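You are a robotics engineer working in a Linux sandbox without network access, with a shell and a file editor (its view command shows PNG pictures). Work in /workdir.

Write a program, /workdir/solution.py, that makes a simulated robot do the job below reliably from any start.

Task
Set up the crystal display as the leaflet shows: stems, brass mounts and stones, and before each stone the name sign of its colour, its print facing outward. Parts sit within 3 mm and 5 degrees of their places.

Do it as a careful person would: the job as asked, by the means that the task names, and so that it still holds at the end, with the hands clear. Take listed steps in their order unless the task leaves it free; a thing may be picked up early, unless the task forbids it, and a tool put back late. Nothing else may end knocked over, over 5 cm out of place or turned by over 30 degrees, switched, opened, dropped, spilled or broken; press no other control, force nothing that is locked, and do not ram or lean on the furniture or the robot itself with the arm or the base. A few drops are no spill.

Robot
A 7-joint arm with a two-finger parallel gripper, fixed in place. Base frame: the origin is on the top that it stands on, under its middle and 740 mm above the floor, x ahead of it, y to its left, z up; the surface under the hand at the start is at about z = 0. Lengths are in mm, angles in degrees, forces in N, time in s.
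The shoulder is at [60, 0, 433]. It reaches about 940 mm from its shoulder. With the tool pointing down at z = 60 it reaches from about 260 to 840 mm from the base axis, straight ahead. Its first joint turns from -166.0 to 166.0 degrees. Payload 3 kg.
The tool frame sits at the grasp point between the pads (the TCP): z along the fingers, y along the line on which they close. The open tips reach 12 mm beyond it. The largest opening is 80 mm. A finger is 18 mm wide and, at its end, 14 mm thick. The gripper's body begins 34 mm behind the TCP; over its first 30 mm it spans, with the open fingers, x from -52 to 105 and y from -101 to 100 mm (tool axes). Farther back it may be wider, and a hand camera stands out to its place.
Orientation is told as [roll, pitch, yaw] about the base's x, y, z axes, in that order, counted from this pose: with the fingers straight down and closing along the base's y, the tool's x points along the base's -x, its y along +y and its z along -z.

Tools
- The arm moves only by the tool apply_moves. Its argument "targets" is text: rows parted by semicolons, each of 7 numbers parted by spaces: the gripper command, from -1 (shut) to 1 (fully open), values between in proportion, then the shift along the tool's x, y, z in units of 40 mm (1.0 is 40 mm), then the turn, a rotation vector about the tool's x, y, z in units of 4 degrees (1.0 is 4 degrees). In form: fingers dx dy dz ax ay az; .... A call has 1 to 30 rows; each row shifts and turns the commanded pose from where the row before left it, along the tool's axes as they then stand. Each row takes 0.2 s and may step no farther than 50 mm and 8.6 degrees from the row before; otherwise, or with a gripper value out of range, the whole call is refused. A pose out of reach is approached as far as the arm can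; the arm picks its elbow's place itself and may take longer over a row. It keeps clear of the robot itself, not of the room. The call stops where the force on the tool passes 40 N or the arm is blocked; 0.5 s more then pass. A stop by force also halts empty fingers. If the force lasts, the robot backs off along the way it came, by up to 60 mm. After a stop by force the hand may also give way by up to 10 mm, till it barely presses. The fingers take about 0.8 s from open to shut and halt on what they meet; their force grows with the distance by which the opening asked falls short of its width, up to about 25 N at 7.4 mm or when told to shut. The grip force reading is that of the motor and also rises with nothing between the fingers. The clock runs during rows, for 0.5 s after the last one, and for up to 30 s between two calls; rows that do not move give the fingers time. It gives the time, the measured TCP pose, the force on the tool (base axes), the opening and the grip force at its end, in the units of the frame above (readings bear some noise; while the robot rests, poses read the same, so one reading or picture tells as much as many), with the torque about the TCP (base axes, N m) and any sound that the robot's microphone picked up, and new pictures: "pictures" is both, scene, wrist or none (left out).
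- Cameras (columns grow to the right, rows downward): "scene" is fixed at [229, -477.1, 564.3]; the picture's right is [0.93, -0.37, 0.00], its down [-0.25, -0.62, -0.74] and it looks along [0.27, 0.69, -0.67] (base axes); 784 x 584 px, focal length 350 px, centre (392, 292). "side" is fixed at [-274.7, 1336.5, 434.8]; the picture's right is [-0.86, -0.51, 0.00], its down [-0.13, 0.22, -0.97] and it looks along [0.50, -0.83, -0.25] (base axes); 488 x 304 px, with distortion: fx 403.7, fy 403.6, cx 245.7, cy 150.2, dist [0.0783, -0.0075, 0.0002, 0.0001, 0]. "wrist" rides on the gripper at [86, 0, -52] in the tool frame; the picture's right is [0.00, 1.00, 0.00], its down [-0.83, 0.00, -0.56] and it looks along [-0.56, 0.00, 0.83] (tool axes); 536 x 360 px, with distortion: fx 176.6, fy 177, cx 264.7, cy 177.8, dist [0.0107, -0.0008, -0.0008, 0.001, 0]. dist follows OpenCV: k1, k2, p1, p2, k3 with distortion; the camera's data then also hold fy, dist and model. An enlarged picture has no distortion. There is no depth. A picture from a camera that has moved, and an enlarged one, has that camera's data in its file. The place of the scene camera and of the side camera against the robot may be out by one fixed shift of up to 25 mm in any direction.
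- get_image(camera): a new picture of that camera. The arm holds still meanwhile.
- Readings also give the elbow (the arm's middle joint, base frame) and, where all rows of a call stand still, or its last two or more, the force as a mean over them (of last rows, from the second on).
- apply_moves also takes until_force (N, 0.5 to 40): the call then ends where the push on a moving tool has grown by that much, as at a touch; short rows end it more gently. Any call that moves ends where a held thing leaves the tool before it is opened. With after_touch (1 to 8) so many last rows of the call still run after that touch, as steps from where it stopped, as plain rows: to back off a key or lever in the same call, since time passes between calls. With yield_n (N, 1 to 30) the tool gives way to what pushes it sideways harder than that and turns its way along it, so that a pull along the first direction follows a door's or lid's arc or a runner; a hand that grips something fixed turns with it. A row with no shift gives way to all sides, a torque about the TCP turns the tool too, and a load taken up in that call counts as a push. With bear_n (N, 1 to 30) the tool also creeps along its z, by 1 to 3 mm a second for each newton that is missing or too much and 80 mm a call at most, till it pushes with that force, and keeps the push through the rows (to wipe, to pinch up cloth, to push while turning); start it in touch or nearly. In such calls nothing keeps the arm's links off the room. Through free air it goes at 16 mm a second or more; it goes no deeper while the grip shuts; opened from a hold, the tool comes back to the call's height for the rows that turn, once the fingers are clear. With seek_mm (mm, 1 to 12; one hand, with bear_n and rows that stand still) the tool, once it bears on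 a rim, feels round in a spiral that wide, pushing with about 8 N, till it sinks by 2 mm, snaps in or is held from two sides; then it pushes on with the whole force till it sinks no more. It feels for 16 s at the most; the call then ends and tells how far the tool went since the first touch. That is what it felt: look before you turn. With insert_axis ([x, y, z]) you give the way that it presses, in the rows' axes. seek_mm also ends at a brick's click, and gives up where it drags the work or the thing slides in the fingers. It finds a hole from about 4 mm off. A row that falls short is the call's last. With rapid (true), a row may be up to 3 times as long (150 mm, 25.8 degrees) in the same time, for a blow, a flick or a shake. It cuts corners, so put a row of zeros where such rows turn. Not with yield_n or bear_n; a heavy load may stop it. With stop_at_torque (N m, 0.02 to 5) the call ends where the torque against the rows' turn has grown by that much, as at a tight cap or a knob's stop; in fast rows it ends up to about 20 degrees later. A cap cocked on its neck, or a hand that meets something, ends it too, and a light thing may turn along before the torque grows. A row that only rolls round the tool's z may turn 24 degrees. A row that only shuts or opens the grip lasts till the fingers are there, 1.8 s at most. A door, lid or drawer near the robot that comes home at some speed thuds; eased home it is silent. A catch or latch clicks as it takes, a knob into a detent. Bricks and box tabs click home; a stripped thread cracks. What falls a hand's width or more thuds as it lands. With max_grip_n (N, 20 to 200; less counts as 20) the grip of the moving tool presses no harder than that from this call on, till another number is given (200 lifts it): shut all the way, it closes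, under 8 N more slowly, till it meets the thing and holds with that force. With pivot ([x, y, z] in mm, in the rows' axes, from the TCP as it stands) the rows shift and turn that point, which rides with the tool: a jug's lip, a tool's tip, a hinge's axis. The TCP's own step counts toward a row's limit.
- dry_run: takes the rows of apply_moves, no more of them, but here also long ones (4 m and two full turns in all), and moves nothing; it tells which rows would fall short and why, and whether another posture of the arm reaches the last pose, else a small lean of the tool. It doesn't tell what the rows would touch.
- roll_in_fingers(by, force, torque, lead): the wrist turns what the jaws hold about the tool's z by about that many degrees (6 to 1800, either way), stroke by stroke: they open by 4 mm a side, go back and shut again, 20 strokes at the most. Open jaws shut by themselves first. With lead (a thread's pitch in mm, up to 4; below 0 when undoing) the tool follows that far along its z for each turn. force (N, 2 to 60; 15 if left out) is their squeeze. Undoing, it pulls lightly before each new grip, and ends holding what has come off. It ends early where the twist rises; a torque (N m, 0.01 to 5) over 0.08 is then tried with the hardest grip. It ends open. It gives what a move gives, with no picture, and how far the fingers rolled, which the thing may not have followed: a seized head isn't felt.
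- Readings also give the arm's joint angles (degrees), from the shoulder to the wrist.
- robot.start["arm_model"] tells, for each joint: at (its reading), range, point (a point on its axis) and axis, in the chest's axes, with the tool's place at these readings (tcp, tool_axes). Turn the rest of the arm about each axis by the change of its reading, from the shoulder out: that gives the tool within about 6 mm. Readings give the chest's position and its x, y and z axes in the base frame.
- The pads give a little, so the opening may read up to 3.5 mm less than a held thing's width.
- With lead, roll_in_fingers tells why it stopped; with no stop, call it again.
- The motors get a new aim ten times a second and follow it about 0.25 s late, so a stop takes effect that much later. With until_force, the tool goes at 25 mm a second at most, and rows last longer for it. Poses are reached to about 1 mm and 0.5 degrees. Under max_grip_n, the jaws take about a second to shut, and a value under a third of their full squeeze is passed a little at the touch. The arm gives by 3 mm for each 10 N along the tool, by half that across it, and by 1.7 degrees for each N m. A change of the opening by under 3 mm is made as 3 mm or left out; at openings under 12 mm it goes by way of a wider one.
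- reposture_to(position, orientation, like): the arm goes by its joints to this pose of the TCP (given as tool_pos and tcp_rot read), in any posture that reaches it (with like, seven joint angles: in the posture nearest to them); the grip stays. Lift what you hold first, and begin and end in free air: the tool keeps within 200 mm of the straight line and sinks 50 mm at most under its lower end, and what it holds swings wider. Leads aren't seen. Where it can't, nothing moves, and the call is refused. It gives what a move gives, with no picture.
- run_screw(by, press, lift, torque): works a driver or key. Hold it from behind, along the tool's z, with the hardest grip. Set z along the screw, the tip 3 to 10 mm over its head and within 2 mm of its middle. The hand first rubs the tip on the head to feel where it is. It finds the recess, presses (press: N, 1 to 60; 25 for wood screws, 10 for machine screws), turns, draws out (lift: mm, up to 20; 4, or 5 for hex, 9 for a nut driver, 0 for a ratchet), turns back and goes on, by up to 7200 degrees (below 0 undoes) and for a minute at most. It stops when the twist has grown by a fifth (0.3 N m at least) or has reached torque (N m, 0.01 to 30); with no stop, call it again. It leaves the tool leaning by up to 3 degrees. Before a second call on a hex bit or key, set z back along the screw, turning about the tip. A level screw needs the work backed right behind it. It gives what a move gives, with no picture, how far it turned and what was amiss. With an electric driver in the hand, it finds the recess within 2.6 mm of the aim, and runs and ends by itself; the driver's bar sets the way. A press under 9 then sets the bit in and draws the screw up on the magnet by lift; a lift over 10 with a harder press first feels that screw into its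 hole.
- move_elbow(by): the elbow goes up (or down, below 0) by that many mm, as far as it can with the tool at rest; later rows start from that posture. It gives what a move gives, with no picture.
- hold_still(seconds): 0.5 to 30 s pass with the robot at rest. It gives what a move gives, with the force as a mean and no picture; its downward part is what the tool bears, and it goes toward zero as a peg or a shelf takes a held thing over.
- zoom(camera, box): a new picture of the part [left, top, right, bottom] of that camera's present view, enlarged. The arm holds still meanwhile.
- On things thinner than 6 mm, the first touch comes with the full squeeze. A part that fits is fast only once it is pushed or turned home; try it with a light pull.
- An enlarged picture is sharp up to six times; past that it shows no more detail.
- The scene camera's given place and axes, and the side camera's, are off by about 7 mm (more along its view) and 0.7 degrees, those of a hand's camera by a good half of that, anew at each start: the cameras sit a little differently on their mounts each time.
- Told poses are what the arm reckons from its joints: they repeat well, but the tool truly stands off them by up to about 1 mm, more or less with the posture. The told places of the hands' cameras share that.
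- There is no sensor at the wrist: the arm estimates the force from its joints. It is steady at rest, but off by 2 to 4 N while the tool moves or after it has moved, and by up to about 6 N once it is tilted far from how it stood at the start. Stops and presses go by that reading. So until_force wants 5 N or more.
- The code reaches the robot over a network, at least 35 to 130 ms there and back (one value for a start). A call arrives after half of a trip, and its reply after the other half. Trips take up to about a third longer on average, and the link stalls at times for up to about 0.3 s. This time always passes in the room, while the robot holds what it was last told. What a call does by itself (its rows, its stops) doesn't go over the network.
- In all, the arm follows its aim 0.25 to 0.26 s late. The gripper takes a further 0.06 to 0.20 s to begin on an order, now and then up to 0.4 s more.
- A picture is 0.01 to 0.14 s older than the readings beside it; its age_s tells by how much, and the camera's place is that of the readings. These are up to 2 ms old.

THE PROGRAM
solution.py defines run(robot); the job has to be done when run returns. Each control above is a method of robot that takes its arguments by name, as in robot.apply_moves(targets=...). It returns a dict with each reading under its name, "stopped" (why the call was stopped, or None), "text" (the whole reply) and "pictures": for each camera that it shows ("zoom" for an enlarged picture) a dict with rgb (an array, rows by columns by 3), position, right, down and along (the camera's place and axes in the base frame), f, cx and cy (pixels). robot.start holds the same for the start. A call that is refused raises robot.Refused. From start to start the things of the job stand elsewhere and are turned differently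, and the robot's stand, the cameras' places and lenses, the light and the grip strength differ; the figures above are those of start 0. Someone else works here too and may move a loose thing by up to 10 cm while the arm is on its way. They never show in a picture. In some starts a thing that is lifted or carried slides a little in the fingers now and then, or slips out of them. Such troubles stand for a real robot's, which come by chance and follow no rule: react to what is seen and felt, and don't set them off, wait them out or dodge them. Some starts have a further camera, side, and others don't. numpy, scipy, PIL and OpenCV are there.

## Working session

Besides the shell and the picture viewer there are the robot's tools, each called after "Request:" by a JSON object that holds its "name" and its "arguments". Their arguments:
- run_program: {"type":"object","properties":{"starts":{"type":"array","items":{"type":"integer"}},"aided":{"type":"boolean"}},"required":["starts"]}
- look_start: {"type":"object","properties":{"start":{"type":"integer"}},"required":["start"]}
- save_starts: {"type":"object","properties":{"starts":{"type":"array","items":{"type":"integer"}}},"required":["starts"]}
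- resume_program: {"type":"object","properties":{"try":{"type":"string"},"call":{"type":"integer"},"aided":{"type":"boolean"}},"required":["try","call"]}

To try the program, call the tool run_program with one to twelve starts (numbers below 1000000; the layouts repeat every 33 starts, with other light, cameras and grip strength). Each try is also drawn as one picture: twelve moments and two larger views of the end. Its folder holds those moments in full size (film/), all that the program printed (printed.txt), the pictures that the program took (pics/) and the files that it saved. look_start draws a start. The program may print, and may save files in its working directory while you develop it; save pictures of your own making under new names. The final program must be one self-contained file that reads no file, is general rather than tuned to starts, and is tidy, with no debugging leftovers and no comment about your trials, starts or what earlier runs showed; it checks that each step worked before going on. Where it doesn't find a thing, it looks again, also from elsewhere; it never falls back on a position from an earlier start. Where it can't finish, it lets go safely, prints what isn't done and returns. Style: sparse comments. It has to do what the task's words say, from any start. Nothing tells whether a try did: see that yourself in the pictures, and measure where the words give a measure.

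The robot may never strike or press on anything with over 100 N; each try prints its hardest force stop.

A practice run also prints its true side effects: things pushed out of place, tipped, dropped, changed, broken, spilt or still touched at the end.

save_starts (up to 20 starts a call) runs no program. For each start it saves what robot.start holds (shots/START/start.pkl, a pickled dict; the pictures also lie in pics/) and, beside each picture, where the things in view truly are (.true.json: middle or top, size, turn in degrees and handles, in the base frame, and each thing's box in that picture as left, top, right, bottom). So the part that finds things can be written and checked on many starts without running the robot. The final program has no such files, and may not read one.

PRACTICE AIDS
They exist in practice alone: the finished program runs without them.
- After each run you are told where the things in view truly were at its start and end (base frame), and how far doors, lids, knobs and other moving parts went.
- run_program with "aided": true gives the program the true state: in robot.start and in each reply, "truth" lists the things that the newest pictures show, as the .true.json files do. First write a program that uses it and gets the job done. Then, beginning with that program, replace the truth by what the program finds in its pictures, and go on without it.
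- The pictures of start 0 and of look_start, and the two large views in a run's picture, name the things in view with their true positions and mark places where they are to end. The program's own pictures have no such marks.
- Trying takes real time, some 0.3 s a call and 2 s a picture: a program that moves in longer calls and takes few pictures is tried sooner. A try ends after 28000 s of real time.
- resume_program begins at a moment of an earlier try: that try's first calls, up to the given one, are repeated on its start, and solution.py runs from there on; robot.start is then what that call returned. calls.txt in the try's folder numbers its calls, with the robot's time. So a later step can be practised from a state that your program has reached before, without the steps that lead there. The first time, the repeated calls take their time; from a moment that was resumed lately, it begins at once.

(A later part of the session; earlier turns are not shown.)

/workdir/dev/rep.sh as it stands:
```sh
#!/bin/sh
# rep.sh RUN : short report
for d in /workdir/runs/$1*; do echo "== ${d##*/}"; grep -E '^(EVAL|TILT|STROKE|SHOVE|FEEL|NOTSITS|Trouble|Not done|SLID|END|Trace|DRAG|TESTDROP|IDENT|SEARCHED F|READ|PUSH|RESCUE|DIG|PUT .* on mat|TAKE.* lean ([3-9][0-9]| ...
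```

Request:
{"name": "run_program", "arguments": {"starts": [211,212,213,214,215,216], "aided": true}}

```text
start 211: the program ran to its end; ended at 4666 s after 2790 calls; force stops 0; side effects: none; picture: runs/047_start211/film.png
truly, at the start (base frame, mm): short brass stem middle [410.0, 535.0, 42.0], turned -90.0 degrees; brass mount middle [403.0, 335.0, 13.0], turned 117.0 degrees; purple amethyst stone middle [489.0, 10.0, 33.0], turned 98.0 degrees; purple name sign middle [290.0, 9.0, 28.0], turned -112.0 degrees; medium brass stem middle [410.0, 635.0, 57.0], turned -90.0 degrees; brass mount middle [307.0, 487.0, 13.0], turned -23.0 degrees; pink rose quartz stone middle [176.0, -160.0, 22.0], turned -157.0 degrees; pink name sign middle [364.0, -21.0, 28.0], turned -112.0 degrees; long brass stem middle [410.0, 685.0, 72.0], turned -90.0 degrees; brass mount middle [156.0, 752.0, 13.0], turned -48.0 degrees; green malachite stone middle [363.0, -116.0, 29.0], turned -71.0 degrees; green name sign middle [215.0, 39.0, 28.0], turned -112.0 degrees; medium brass stem middle [410.0, 485.0, 57.0], turned -90.0 degrees; brass mount middle [288.0, 646.0, 13.0], turned 180.0 degrees; blue lapis stone middle [547.0, -20.0, 35.0], turned -58.0 degrees; blue name sign middle [327.0, -6.0, 28.0], turned -112.0 degrees
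truly, at the end (base frame, mm): short brass stem middle [298.0, 146.0, 44.0], turned -71.0 degrees; brass mount middle [298.0, 146.0, 75.0], turned 132.0 degrees; purple amethyst stone middle [298.0, 394.0, 114.0], turned -150.0 degrees; purple name sign middle [246.0, 394.0, 40.0], turned -90.0 degrees; medium brass stem middle [298.0, 332.0, 59.0], turned -15.0 degrees; brass mount middle [298.0, 394.0, 74.0], turned -24.0 degrees; pink rose quartz stone middle [298.0, 331.0, 133.0], turned -49.0 degrees; pink name sign middle [246.0, 332.0, 40.0], turned 90.0 degrees; long brass stem middle [298.0, 270.0, 74.0], turned -105.0 degrees; brass mount middle [298.0, 270.0, 134.0], turned -77.0 degrees; green malachite stone middle [297.0, 270.0, 170.0], turned 23.0 degrees; green name sign middle [246.0, 270.0, 40.0], turned -90.0 degrees; medium brass stem middle [298.0, 208.0, 59.0], turned 119.0 degrees; brass mount middle [298.0, 332.0, 104.0], turned -166.0 degrees; blue lapis stone middle [299.0, 209.0, 147.0], turned -180.0 degrees; blue name sign middle [246.0, 208.0, 40.0], turned -90.0 degrees

start 212: the program ran to its end; ended at 2284 s after 1350 calls; force stops 0; side effects: none; picture: runs/047_start212/film.png
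truly, at the start (base frame, mm): short brass stem middle [695.0, 106.0, 42.0], turned -139.0 degrees; brass mount middle [558.0, 5.0, 13.0], turned -1.0 degrees; purple amethyst stone middle [114.0, -460.0, 33.0], turned 118.0 degrees; purple name sign middle [186.0, -182.0, 28.0], turned -163.0 degrees; medium brass stem middle [770.0, 172.0, 57.0], turned -139.0 degrees; brass mount middle [423.0, 284.0, 13.0], turned -127.0 degrees; pink rose quartz stone middle [344.0, -373.0, 22.0], turned 20.0 degrees; pink name sign middle [209.0, -258.0, 28.0], turned -163.0 degrees; long brass stem middle [807.0, 205.0, 72.0], turned -139.0 degrees; brass mount middle [617.0, 167.0, 13.0], turned -62.0 degrees; green malachite stone middle [309.0, -297.0, 29.0], turned 14.0 degrees; green name sign middle [163.0, -105.0, 28.0], turned -163.0 degrees; medium brass stem middle [657.0, 72.0, 57.0], turned -139.0 degrees; brass mount middle [463.0, -110.0, 13.0], turned 113.0 degrees; blue lapis stone middle [383.0, -490.0, 35.0], turned 87.0 degrees; blue name sign middle [198.0, -220.0, 28.0], turned -163.0 degrees
truly, at the end (base frame, mm): short brass stem middle [313.0, -107.0, 44.0], turned -60.0 degrees; brass mount middle [489.0, 68.0, 74.0], turned 12.0 degrees; purple amethyst stone middle [490.0, 67.0, 114.0], turned 165.0 degrees; purple name sign middle [452.0, 104.0, 40.0], turned -135.0 degrees; medium brass stem middle [445.0, 23.0, 59.0], turned -150.0 degrees; brass mount middle [358.0, -64.0, 105.0], turned -158.0 degrees; pink rose quartz stone middle [445.0, 23.0, 133.0], turned 64.0 degrees; pink name sign middle [409.0, 60.0, 40.0], turned -135.0 degrees; long brass stem middle [402.0, -20.0, 74.0], turned -90.0 degrees; brass mount middle [445.0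, 23.0, 104.0], turned -11.0 degrees; green malachite stone middle [401.0, -20.0, 170.0], turned 30.0 degrees; green name sign middle [365.0, 17.0, 40.0], turned -135.0 degrees; medium brass stem middle [358.0, -63.0, 59.0], turned -120.0 degrees; brass mount middle [314.0, -108.0, 75.0], turned -21.0 degrees; blue lapis stone middle [357.0, -64.0, 147.0], turned -46.0 degrees; blue name sign middle [321.0, -27.0, 40.0], turned -136.0 degrees

start 213: the program ran to its end; ended at 3295 s after 2308 calls; force stops 2, the hardest at 76 N; side effects: none; picture: runs/047_start213/film.png
truly, at the start (base frame, mm): short brass stem middle [298.0, 205.0, 42.0], turned -94.0 degrees; brass mount middle [377.0, 149.0, 13.0], turned -170.0 degrees; purple amethyst stone middle [141.0, -247.0, 33.0], turned -15.0 degrees; purple name sign middle [319.0, -406.0, 28.0], turned -81.0 degrees; medium brass stem middle [304.0, 305.0, 57.0], turned -94.0 degrees; brass mount middle [223.0, 104.0, 13.0], turned -7.0 degrees; pink rose quartz stone middle [324.0, -655.0, 22.0], turned -70.0 degrees; pink name sign middle [399.0, -394.0, 28.0], turned -81.0 degrees; long brass stem middle [307.0, 355.0, 72.0], turned -94.0 degrees; brass mount middle [429.0, -127.0, 13.0], turned 110.0 degrees; green malachite stone middle [361.0, -527.0, 29.0], turned -6.0 degrees; green name sign middle [240.0, -418.0, 28.0], turned -81.0 degrees; medium brass stem middle [295.0, 155.0, 57.0], turned -94.0 degrees; brass mount middle [393.0, 83.0, 13.0], turned -146.0 degrees; blue lapis stone middle [507.0, -411.0, 35.0], turned -121.0 degrees; blue name sign middle [359.0, -400.0, 28.0], turned -81.0 degrees
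truly, at the end (base frame, mm): short brass stem middle [298.0, -254.0, 44.0], turned 165.0 degrees; brass mount middle [298.0, -192.0, 105.0], turned 127.0 degrees; purple amethyst stone middle [299.0, -6.0, 114.0], turned 90.0 degrees; purple name sign middle [246.0, -6.0, 40.0], turned -90.0 degrees; medium brass stem middle [298.0, -68.0, 59.0], turned -120.0 degrees; brass mount middle [298.0, -68.0, 105.0], turned 92.0 degrees; pink rose quartz stone middle [297.0, -68.0, 133.0], turned -44.0 degrees; pink name sign middle [246.0, -68.0, 40.0], turned -90.0 degrees; long brass stem middle [298.0, -130.0, 74.0], turned -180.0 degrees; brass mount middle [298.0, -253.0, 75.0], turned 73.0 degrees; green malachite stone middle [298.0, -131.0, 170.0], turned -96.0 degrees; green name sign middle [246.0, -130.0, 40.0], turned -90.0 degrees; medium brass stem middle [298.0, -192.0, 59.0], turned -165.0 degrees; brass mount middle [298.0, -6.0, 74.0], turned -131.0 degrees; blue lapis stone middle [299.0, -193.0, 147.0], turned -89.0 degrees; blue name sign middle [246.0, -192.0, 40.0], turned -90.0 degrees

start 214: the program ran to its end; ended at 2380 s after 1428 calls; force stops 0; side effects: none; picture: runs/047_start214/film.png
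truly, at the start (base frame, mm): short brass stem middle [691.0, 152.0, 42.0], turned -132.0 degrees; brass mount middle [456.0, -37.0, 13.0], turned 4.0 degrees; purple amethyst stone middle [226.0, -345.0, 33.0], turned 57.0 degrees; purple name sign middle [244.0, -109.0, 28.0], turned -137.0 degrees; medium brass stem middle [758.0, 226.0, 57.0], turned -132.0 degrees; brass mount middle [529.0, 60.0, 13.0], turned -102.0 degrees; pink name sign middle [299.0, -167.0, 28.0], turned -137.0 degrees; long brass stem middle [791.0, 263.0, 72.0], turned -132.0 degrees; brass mount middle [667.0, 245.0, 13.0], turned 144.0 degrees; green malachite stone middle [112.0, -185.0, 29.0], turned -15.0 degrees; green name sign middle [189.0, -51.0, 28.0], turned -137.0 degrees; medium brass stem middle [657.0, 115.0, 57.0], turned -132.0 degrees; brass mount middle [783.0, 87.0, 13.0], turned -85.0 degrees; blue lapis stone middle [336.0, -361.0, 35.0], turned -147.0 degrees; blue name sign middle [271.0, -138.0, 28.0], turned -137.0 degrees; short brass stem middle [724.0, 189.0, 42.0], turned -132.0 degrees
truly, at the end (base frame, mm): short brass stem middle [313.0, -37.0, 44.0], turned 60.0 degrees; brass mount middle [314.0, -37.0, 75.0], turned 35.0 degrees; purple amethyst stone middle [488.0, 138.0, 114.0], turned 105.0 degrees; purple name sign middle [452.0, 175.0, 40.0], turned -135.0 degrees; medium brass stem middle [446.0, 95.0, 59.0], turned -150.0 degrees; brass mount middle [489.0, 138.0, 74.0], turned 139.0 degrees; pink rose quartz stone middle [446.0, 96.0, 133.0], turned 144.0 degrees; pink name sign middle [409.0, 132.0, 40.0], turned -135.0 degrees; long brass stem middle [401.0, 51.0, 74.0], turned 44.0 degrees; brass mount middle [357.0, 7.0,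 105.0], turned 11.0 degrees; green malachite stone middle [401.0, 52.0, 170.0], turned 47.0 degrees; green name sign middle [364.0, 87.0, 40.0], turned -135.0 degrees; medium brass stem middle [357.0, 7.0, 59.0], turned 15.0 degrees; brass mount middle [402.0, 51.0, 134.0], turned -178.0 degrees; blue lapis stone middle [358.0, 7.0, 147.0], turned -45.0 degrees; blue name sign middle [321.0, 44.0, 40.0], turned -135.0 degrees

start 215: the program ran to its end; ended at 3965 s after 2304 calls; force stops 1, the hardest at 47 N; side effects: none; picture: runs/047_start215/film.png
truly, at the start (base frame, mm): short brass stem middle [265.0, 244.0, 42.0], turned -45.0 degrees; brass mount middle [179.0, 139.0, 13.0], turned -124.0 degrees; purple amethyst stone middle [496.0, -474.0, 33.0], turned 19.0 degrees; purple name sign middle [559.0, -155.0, 28.0], turned -44.0 degrees; medium brass stem middle [194.0, 315.0, 57.0], turned -45.0 degrees; brass mount middle [442.0, 37.0, 13.0], turned -148.0 degrees; pink rose quartz stone middle [807.0, -234.0, 22.0], turned -117.0 degrees; pink name sign middle [614.0, -97.0, 28.0], turned -44.0 degrees; long brass stem middle [159.0, 350.0, 72.0], turned -45.0 degrees; brass mount middle [399.0, 103.0, 13.0], turned 58.0 degrees; green malachite stone middle [610.0, -268.0, 29.0], turned -10.0 degrees; green name sign middle [503.0, -213.0, 28.0], turned -44.0 degrees; medium brass stem middle [301.0, 209.0, 57.0], turned -45.0 degrees; brass mount middle [351.0, 344.0, 13.0], turned -116.0 degrees; blue lapis stone middle [346.0, -330.0, 35.0], turned -36.0 degrees; blue name sign middle [586.0, -126.0, 28.0], turned -44.0 degrees
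truly, at the end (base frame, mm): short brass stem middle [461.0, -111.0, 44.0], turned -149.0 degrees; brass mount middle [329.0, 21.0, 104.0], turned -5.0 degrees; purple amethyst stone middle [287.0, 65.0, 114.0], turned -164.0 degrees; purple name sign middle [248.0, 28.0, 40.0], turned -45.0 degrees; medium brass stem middle [329.0, 21.0, 59.0], turned -120.0 degrees; brass mount middle [461.0, -111.0, 75.0], turned -178.0 degrees; pink rose quartz stone middle [329.0, 20.0, 133.0], turned 11.0 degrees; pink name sign middle [293.0, -16.0, 40.0], turned -45.0 degrees; long brass stem middle [373.0, -23.0, 74.0], turned -120.0 degrees; brass mount middle [286.0, 65.0, 74.0], turned 90.0 degrees; green malachite stone middle [372.0, -23.0, 170.0], turned 95.0 degrees; green name sign middle [337.0, -60.0, 40.0], turned -45.0 degrees; medium brass stem middle [417.0, -66.0, 59.0], turned -90.0 degrees; brass mount middle [417.0, -66.0, 105.0], turned 168.0 degrees; blue lapis stone middle [417.0, -66.0, 147.0], turned 45.0 degrees; blue name sign middle [380.0, -103.0, 40.0], turned -45.0 degrees

start 216: the program ran to its end; ended at 4247 s after 2403 calls; force stops 4, the hardest at 46 N; side effects: crystal purple was dropped, not set down; crystal pink was dropped, not set down; crystal cup was dropped, not set down; crystal blue was dropped, not set down; crystal green was dropped, not set down; picture: runs/047_start216/film.png
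truly, at the start (base frame, mm): short brass stem middle [310.0, 35.0, 42.0], turned -90.0 degrees; brass mount middle [24.0, -214.0, 13.0], turned -2.0 degrees; purple amethyst stone middle [241.0, -572.0, 33.0], turned -87.0 degrees; purple name sign middle [207.0, -460.0, 28.0], turned -93.0 degrees; medium brass stem middle [310.0, 135.0, 57.0], turned -90.0 degrees; brass mount middle [323.0, -98.0, 13.0], turned -114.0 degrees; pink rose quartz stone middle [240.0, -758.0, 22.0], turned -26.0 degrees; pink name sign middle [287.0, -465.0, 28.0], turned -93.0 degrees; long brass stem middle [310.0, 185.0, 72.0], turned -90.0 degrees; brass mount middle [235.0, 235.0, 13.0], turned 88.0 degrees; green malachite stone middle [364.0, -582.0, 29.0], turned -170.0 degrees; green name sign middle [127.0, -456.0, 28.0], turned -93.0 degrees; medium brass stem middle [310.0, -15.0, 57.0], turned -90.0 degrees; brass mount middle [411.0, 205.0, 13.0], turned 113.0 degrees; blue lapis stone middle [220.0, -639.0, 35.0], turned -106.0 degrees; blue name sign middle [247.0, -462.0, 28.0], turned -93.0 degrees
truly, at the end (base frame, mm): short brass stem middle [227.0, -365.0, 44.0], turned -154.0 degrees; brass mount middle [227.0, -365.0, 75.0], turned -48.0 degrees; purple amethyst stone middle [220.0, -117.0, 114.0], turned -28.0 degrees; purple name sign middle [167.0, -119.0, 40.0], turned -88.0 degrees; medium brass stem middle [225.0, -303.0, 59.0], turned -149.0 degrees; brass mount middle [219.0, -117.0, 74.0], turned -133.0 degrees; pink rose quartz stone middle [222.0, -179.0, 133.0], turned -13.0 degrees; pink name sign middle [169.0, -181.0, 40.0], turned -88.0 degrees; long brass stem middle [223.0, -241.0, 74.0], turned 167.0 degrees; brass mount middle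 [225.0, -304.0, 105.0], turned -44.0 degrees; green malachite stone middle [223.0, -241.0, 170.0], turned 152.0 degrees; green name sign middle [171.0, -243.0, 40.0], turned -89.0 degrees; medium brass stem middle [222.0, -179.0, 59.0], turned 168.0 degrees; brass mount middle [223.0, -241.0, 134.0], turned -53.0 degrees; blue lapis stone middle [225.0, -303.0, 147.0], turned -88.0 degrees; blue name sign middle [173.0, -305.0, 40.0], turned -88.0 degrees
```

```bash
cd /workdir; sh dev/rep.sh 047_start211 150 70; grep -c . runs/047_start211/printed.txt
```

```text
== 047_start211
1 1 1 TILT purple name sign 2
1 TILT purple name sign 0
TESTDROP pink sign [378. 126. 124.]
TILT purple name sign 2
TILT purple name sign 0
IDENT #69 sign score 0.63 ov 0.95 [352. 105. 2.] err [1.4 1.2 0. ] lean 90/90
READ pink sign read lean 90 front [-0. 0. -1.]
RESCUE pink sign real 354
TAKE pink sign [369. 102. 2.] cost 6.1 tilt 5/5 lean 89
TILT pink name sign 90
PUT pink sign [ 61.8 398.2 16. ] on mat
IDENT #77 sign score 0.61 ov 0.95 [ 62. 383. 2.] err [-0.4 1.2 0. ] lean 90/90
READ pink sign read lean 90 front [ 0. 0. -1.]
TAKE pink sign [ 58. 367. 2.] cost 11.6 tilt 44/45 lean 89
TILT purple name sign 4
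TILT green name sign 3
1 TILT pink name sign 180
TILT green name sign 1
Trouble: the pink sign sits askew
RESCUE pink sign real 447
DIG pink sign real 450
RESCUE pink sign real 450
DIG pink sign real 453
RESCUE pink sign real 453
DIG pink sign real 456
STROKE purple sign press [244. 394. 40.] [3.5 0.4 0. ] tilt 0 3
TILT purple name sign 0
TILT purple name sign 2
TILT purple name sign 0
RESCUE pink sign real 490
DIG pink sign real 493
RESCUE pink sign real 493
DIG pink sign real 496
RESCUE pink sign real 496
DIG pink sign real 500
1 1 TESTDROP 90 mm stem [325. 403. 161.]
IDENT #112 stem score 0.74 ov 0.84 [323. 400. 74.] err [-0.9 1.2 -2.8] lean 179/0
6x 14x Trouble: the 90 mm stem does not go in
6x 14x SLID [131] 90 mm stem [ 7.1 -1. 65.7] err [-2.1 3.9 -1. ] lean 5/2
SLID [132, 133] 90 mm stem [ 7.1 -1. 65.4] err [-2.1 3.4 -0.8] lean 5/2
1 2 TESTDROP 60 mm stem [423. 478. 140.]
IDENT #147 stem score 0.49 ov 0.79 [441. 454. 5.] err [-1.3 0.1 -0. ] lean 90/90
RESCUE 60 mm stem real 937
STROKE 60 mm stem press [441. 454. 5.] [-21.9 -55.8 0. ] tilt 0 3
PUSH 60 mm stem True [420. 398. 4.]
IDENT #151 stem score 0.51 ov 0.86 [420. 397. 5.] err [ 0.3 0.4 -0. ] lean 90/90
RESCUE 60 mm stem real 972
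TAKE 60 mm stem [395. 382. 5.] cost 3.2 tilt 10/9 lean 90
PUT 60 mm stem [100.8 527.6 19. ] on mat
IDENT #159 stem score 0.52 ov 0.76 [109. 555. 5.] err [-0.4 0.3 -0. ] lean 90/90
TAKE 60 mm stem [101. 526. 5.] cost 5.5 tilt 45/45 lean 90
1 1 1 1 1 TESTDROP mount [380. 282. 175.]
IDENT #196 mount score 0.48 ov 0.91 [458. 453. 13.] err [159.7 58.6 -61.9] lean 180/0
RESCUE mount real 1204
TAKE mount [458. 453. 26.] cost 11.7 tilt 19/65 lean 180
PUT mount [117.4 565.9 35.7] on mat
IDENT #204 mount score 0.59 ov 0.93 [113. 562. 16.] err [ -43.4 -189.8 2.8] lean 69/0
TAKE mount [122. 570. 11.] cost 3.7 tilt 19/50 lean 69
1 1 TESTDROP purple stone [446. 198. 157.]
IDENT #223 stone purple score 0.55 ov 0.69 [392. 236. 13.] err [-0.4 0.1 -0.2] lean 91/91
RESCUE purple stone real 1348
TAKE purple stone [419. 218. 13.] cost 6.3 tilt 14/14 lean 90
PUT purple stone [ 31.1 399.8 27.3] on mat
IDENT #231 stone purple score 0.61 ov 0.86 [ 57. 382. 13.] err [-1. -0.2 -0.2] lean 91/91
TAKE purple stone [ 30. 400. 13.] cost 8.9 tilt 35/55 lean 90
1 TESTDROP yellow stone [356. 135. 149.]
IDENT #245 stone yellow score 0.59 ov 0.87 [351. 285. 13.] lean 91/?
RESCUE yellow stone real 1464
STROKE yellow stone side [351. 285. 13.] [ 8.3 159.8 0. ] tilt 14 4
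PUSH yellow stone True [359. 444. 14.]
2429
```

```bash
cd /workdir && cat src/90_run.py
```

```text
# ---------------------------------------------------------------- the job

class Place:
    """A seat of the display, with the part that belongs into it."""

    def __init__(self, kind, colour, seat, below=None):
        self.kind, self.colour, self.seat, self.below = kind, colour, seat, below
        self.part = None


def places_of(design):
    """Signs, stems, mounts and stones; within each step the order leaves the hand most room."""
    signs = [Place(SIGN, colour, pose((SLOT_X, y, BASE_TOP - SIGN.depth))) for (colour, _), y in zip(design, PLACES)]
    stems = [Place(STEMS[n], None, pose((HOLE_X, y, BASE_TOP - STEMS[n].depth))) for (_, n), y in zip(design, PLACES)]
    mounts = [Place(MOUNT, None, pose((0, 0, p.kind.shape.height - MOUNT.depth)), p) for p in stems]
    stones = [Place(STONES[c], c, pose((0, 0, MOUNT.shape.height - STONES[c].depth)), p)
              for (c, _), p in zip(design, mounts)]
    rising = np.argsort([n for _, n in design], kind='stable')
    return ([signs[k] for k in (2, 0, 4, 1, 3)] + [stems[k] for k in rising[::-1]]
            + [mounts[k] for k in rising] + [stones[k] for k in rising])


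class Builder(Handler):
    """Builds the display, clearing the way and mending mishaps as it goes."""

    places = ()

    def holder(self, place):
        return place.below.part if place.below else self.scene.base

    def spare(self, kind, colour):
        used = [p.part for p in self.places]
        return [p for p in self.scene.parts if p.kind is kind and p.colour == colour and p not in used]

    def clearings(self, part):
        """Two roomy spots on the mat within easy reach."""
        pts = mat_grid(self.scene.table, 0, 25.0, 70).reshape(-1, 3)
        room, spots = roominess(self.scene, part, pts), []
        for k in np.argsort(0.04 * np.linalg.norm(pts - part.middle, axis=1) - room)[:300]:
            if len(spots) < 2 and room[k] > 45 and all(np.linalg.norm(pts[k] - s) > 120 for s in spots):
                spots.append(pts[k])
        return spots

    def parking(self, part):
        """Holders and seats where a part can be stood up in between, the roomiest first."""
        scene = self.scene
        rack, seats = {'sign': (scene.sign_rack, SIGN_SEATS), 'stem': (scene.stem_rack, STEM_SEATS)}.get(
            part.kind.name, (None, None))
        if not rack:
            return [(None, upright(*s, yaw)) for s in self.clearings(part) for yaw in (0, 25)]
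        others = [b for p in scene.parts for b in p.blocks]
        seats = [s for s in seats if min(b.distance(apply(rack.T @ s, 28 * Z)) for b in others) > 12]
        seats.sort(key=lambda s: abs(np.linalg.norm((rack.T @ s)[:2, 3]) - 480))
        return [(rack, s @ upright(0, 0, 0, t)) for s in seats for t in (0, 180)[:1 + (rack is scene.sign_rack)]]

    def bedding(self, part, leans):
        """Poses a little over the clearings in which a part can be let go to lie there."""
        beds = []
        for R, spot, yaw in itertools.product(leans, self.clearings(part), self.rng.permutation(every(45))):
            T = upright(*spot, yaw) @ pose(R=R) @ pose(-part.shape.middle)
            beds.append((None, shifted(T, (14 - apply(T, part.shape.points)[:, 2].min()) * Z)))
        return beds

    def move(self, part, plan, holder, seat):
        self.take(part, plan)
        self.vacate(part)
        self.put(holder, seat)
        return True

    def vacate(self, part):
        for place in self.places:
            if place.part and place.part.rests_on(part):
                place.part = None

    def park(self, part, options, onward=None):
        """Sets a part down at the first option that it can be taken to and where the onward test holds."""
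        for holder, seat in options:
            plan = self.plan(part, holder, seat)
            with self.scene.supposing({part: (holder, seat)}):
                good = plan and (not onward or onward())
            if good:
                return self.move(part, plan, holder, seat)
        return False

    def rescue(self, part, onward):
        """Stands up a part that has fallen, or else brings it to where that is easier."""
        beds = self.bedding(part, [part.T[:3, :3] if lean_of(part.T) < 125 else turn(Y, 95)])
        return (self.park(part, self.parking(part), onward) or self.park(part, self.parking(part))
                or self.park(part, beds[:8], onward) or self.park(part, beds)
                or (not part.holder and self.push(part)))

    def dig_out(self, part, onward=None):
        """Parks a part, or else the nearest one that may be in the way; seated ones only if that would free it."""
        if self.park(part, self.parking(part), onward):
            return True
        parts = self.scene.parts
        near = [p for p in parts if np.linalg.norm(p.middle - part.middle) < 140 and not part.rests_on(p)]
        near.sort(key=lambda p: np.linalg.norm(p.middle - part.middle) + 100 * bool(p.holder))
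        spots = self.parking(part)[:2]
        with self.scene.supposing({p: shifted(p.T, -500 * Z) for p in near}):
            helps = part.fallen and any(self.plan(part, *spot) for spot in spots)
        near = [p for p in near if (helps or not p.holder) and not any(q.holder is p for q in parts)]
        return (any(self.park(p, self.parking(p)) for p in near)
                or (not part.holder and (bool(onward) and self.poke(part) or self.push(part, far=True))))

    def poke(self, part):
        """Moves a part that the fingers can't get at with the longest stem; tells whether there was a way."""
        scene, options = self.scene, []
        stem = max((p for p in scene.parts if p.kind.name == 'stem' and p.holder), key=lambda p: p.shape.height,
                   default=None)
        column = sorted((p for p in scene.parts if p.rests_on(stem)), key=lambda p: -p.middle[2])
        if not column:
            return False
        grip, T = stem.kind.grips[1], stem.T
        with scene.supposing({p: shifted(p.T, -500 * Z) for p in column}):
            site = Site(scene, stem, T, 32, 7.0)
            for held in [grip.held(tilt) for tilt in (0, 25, -25, 45, -45, 65, -65)]:
                visit = site.visit(grip, held, self.arm.q)
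                plan = visit and plan_push(scene, part, self.arm.q, self.rng, False, False, balls_of(stem.shape, held))
                if plan and plan.merit > 10:
                    options.append((plan, Transfer(0, grip, held, visit, visit)))
        if not (options and all(self.park(p, self.parking(p)) for p in column[:-1])):
            return False
        plan, transfer = max(options, key=lambda o: o[0].merit - 3 * o[1].take.cost)
        self.take(stem, transfer)
        self.vacate(stem)
        self.stroke(part, plan)
        self.forget(part)
        return self.set_down()

    def make_room(self):
        """Moves those loose parts beforehand that signs and stems would shut in."""
        scene = self.scene
        for part in [p for p in scene.parts if not p.holder and scene.base.blocks[0].distance(p.middle) < 110]:
            for _ in range(3):
                with scene.supposing(self.furnished()):
                    spots = self.parking(part)[:2]
                    free = any(plan and plan.cost < 7.5 for plan in (self.plan(part, *s) for s in spots))
                if free or part not in scene.parts or not self.attempt(self.dig_out, part):
                    break

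    def furnished(self):
        """Signs and stems as they will stand in the base."""
        moves = {}
        for place in self.places:
            spare = [p for p in self.spare(place.kind, place.colour) if p not in moves]
            if spare and not place.below and not place.part:
                moves[spare[0]] = self.scene.base, place.seat
        return moves

    def shift_for(self, holder, works):
        """A sign to pull at and a small shift of its holder after which the test holds."""
        scene = self.scene
        handles = sorted((p for p in scene.parts if p.holder is holder and p.kind is SIGN),
                         key=lambda p: np.linalg.norm(p.local[:2, 3]))
        others = [b for t in scene.things + scene.parts if t.root is not holder for b in t.blocks] + STAND[1:2]
        rim = balls_of(holder.shape, holder.T)
        away = unit((holder.middle - SHOULDER) * [1, 1, 0])
        for length, heading in itertools.product((30, 42), (0, 30, -30, 60, -60, 90, -90, 120, -120, 150, -150, 180)):
            shift = length * turn(Z, heading) @ away - holder.drift
            if hand_gaps([pose(shift * part) for part in (0.5, 1)], rim, others).min() > 5:
                with scene.supposing({holder: shifted(holder.T, shift)}):
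                    good = works()
                handle = good and next((h for h in handles if self.plan_drag(h, shift)), None)
                if handle:
                    return handle, shift
        return None, None

    def reach_sign(self, part, place):
        """Makes way for a sign that can't go straight into its slot."""
        scene = self.scene

        def direct():
            return self.plan(part, scene.base, place.seat)

        if self.park(part, self.parking(part), direct):
            return True
        for holder in (scene.sign_rack, scene.base):
            handle, shift = self.shift_for(holder, direct)
            if handle:
                self.drag(handle, shift)
                return True
        return self.dig_out(part, direct)

    def fill(self, place):
        """One move toward filling a place; tells whether any could be made."""
        holder, part = self.holder(place), self.part
        if not part:
            return self.fetch(place, holder)
        if part.kind is not place.kind or part.colour != place.colour or part.trials > 1:
            return self.set_down()
        self.put(holder, place.seat)
        place.part = part
        if part.kind.name == 'stone':
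            self.centre(part)
        return True

    def fetch(self, place, holder):
        """Takes up a part for a place, a fallen one first, or else makes way for that."""
        def direct():
            return self.plan(part, holder, place.seat)

        parts = self.spare(place.kind, place.colour)
        if not parts:
            return self.search(place.kind, place.colour)
        parts.sort(key=lambda p: (p.holder is not holder, not p.fallen, p.root is self.scene.base,
                                  np.linalg.norm(p.middle - holder.middle)))
        for part in parts:
            plan = direct()
            if plan:
                self.take(part, plan)
                return True
            if part.fallen and self.rescue(part, direct):
                return True
        for part in parts:
            if self.reach_sign(part, place) if part.kind is SIGN and not part.fallen else self.dig_out(part, direct):
                return True
        return False

    def set_down(self):
        """Frees the hand: stands the part up somewhere or, failing that, lays it on the mat."""
        part = self.part
        part.T = self.arm.T @ self.held
        leans = [turn(Y, tilt) @ DOWN @ self.held[:3, :3] for tilt in (0, -25, 25, -45, 45)]
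        leans.sort(key=lambda R: abs(lean_of(R) - 90))
        for holder, seat in self.parking(part) * (part.trials < 3) + self.bedding(part, leans):
            if self.target(part, holder, seat).visit(self.grip, self.held, self.arm.q):
                self.put(holder, seat)
                return True
        return False

    def attempt(self, action, *args):
        """Runs a step; after a mishap it corrects the scene and tells that another try is worth it."""
        going = True
        try:
            going = action(*args)
        except Trouble as trouble:
            print('Trouble:', trouble)
            if isinstance(trouble, Mishap):
                self.vacate(trouble.part)
            if isinstance(trouble, Missing):
                self.forget(trouble.part)
        self.recover()
        return going

    def complete(self, places):
        """Fills the places of one step, coming back to those that did not work at first."""
        for _ in range(3):
            for place in places:
                for _ in range(12):
                    if place.part or not self.holder(place) or not self.attempt(self.fill, place):
                        break

    def build(self):
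        self.places = places_of(self.take_stock())
        signs, *steps = [self.places[k:k + len(PLACES)] for k in range(0, len(self.places), len(PLACES))]
        self.make_room()
        signs.sort(key=self.urgency)
        for again in range(5):
            self.complete(signs)
            if not again:
                self.attempt(self.inspect)
                self.complete(signs)
            for places in steps:
                self.complete(places)
            self.attempt(self.inspect)
            if all(place.part for place in self.places):
                return

    def urgency(self, place):
        """Signs go first if they are shut in or are best gripped by their ends; the middle one leads."""
        plans = [self.plan(p, self.scene.base, place.seat) for p in self.spare(SIGN, place.colour)]
        if not any(plans):
            return 1
        return 2 * (plans[0].grip.width < 20 and place.seat[1, 3] != 0)

    def inspect(self):
        """Checks every sign and the top of every column, and sets them straight."""
        tops = [p.part for p in self.places if p.part and not any(q.below is p and q.part for q in self.places)]
        for y in (-90, 0, 90):
            near, views = [p for p in tops if abs((inv(self.scene.base.T) @ p.T)[1, 3] - y) < 50], []
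            for _ in range(2 if near else 0):
                self.view_again(near, views)
            for part in near:
                self.attempt(self.confirm, part, list(views))
        for place in self.places:
            if place.part and place.kind.name in ('sign', 'stone'):
                self.attempt(self.straighten if place.kind is SIGN else self.centre, place.part)

    def finish(self):
        for _ in range(5):
            if self.part:
                self.attempt(self.set_down)
        self.arm.slide(shifted(self.arm.T, max(0, 320 - self.arm.T[2, 3]) * Z), until_force=10)
        for place in self.places:
            if not place.part:
                print('Not done:', Thing(place.kind.shape, place.seat, place.kind, place.colour))


def run(robot):
    builder = Builder(robot)
    try:
        builder.build()
    except Trouble as trouble:
        print('Not done:', trouble)
    builder.finish()
```

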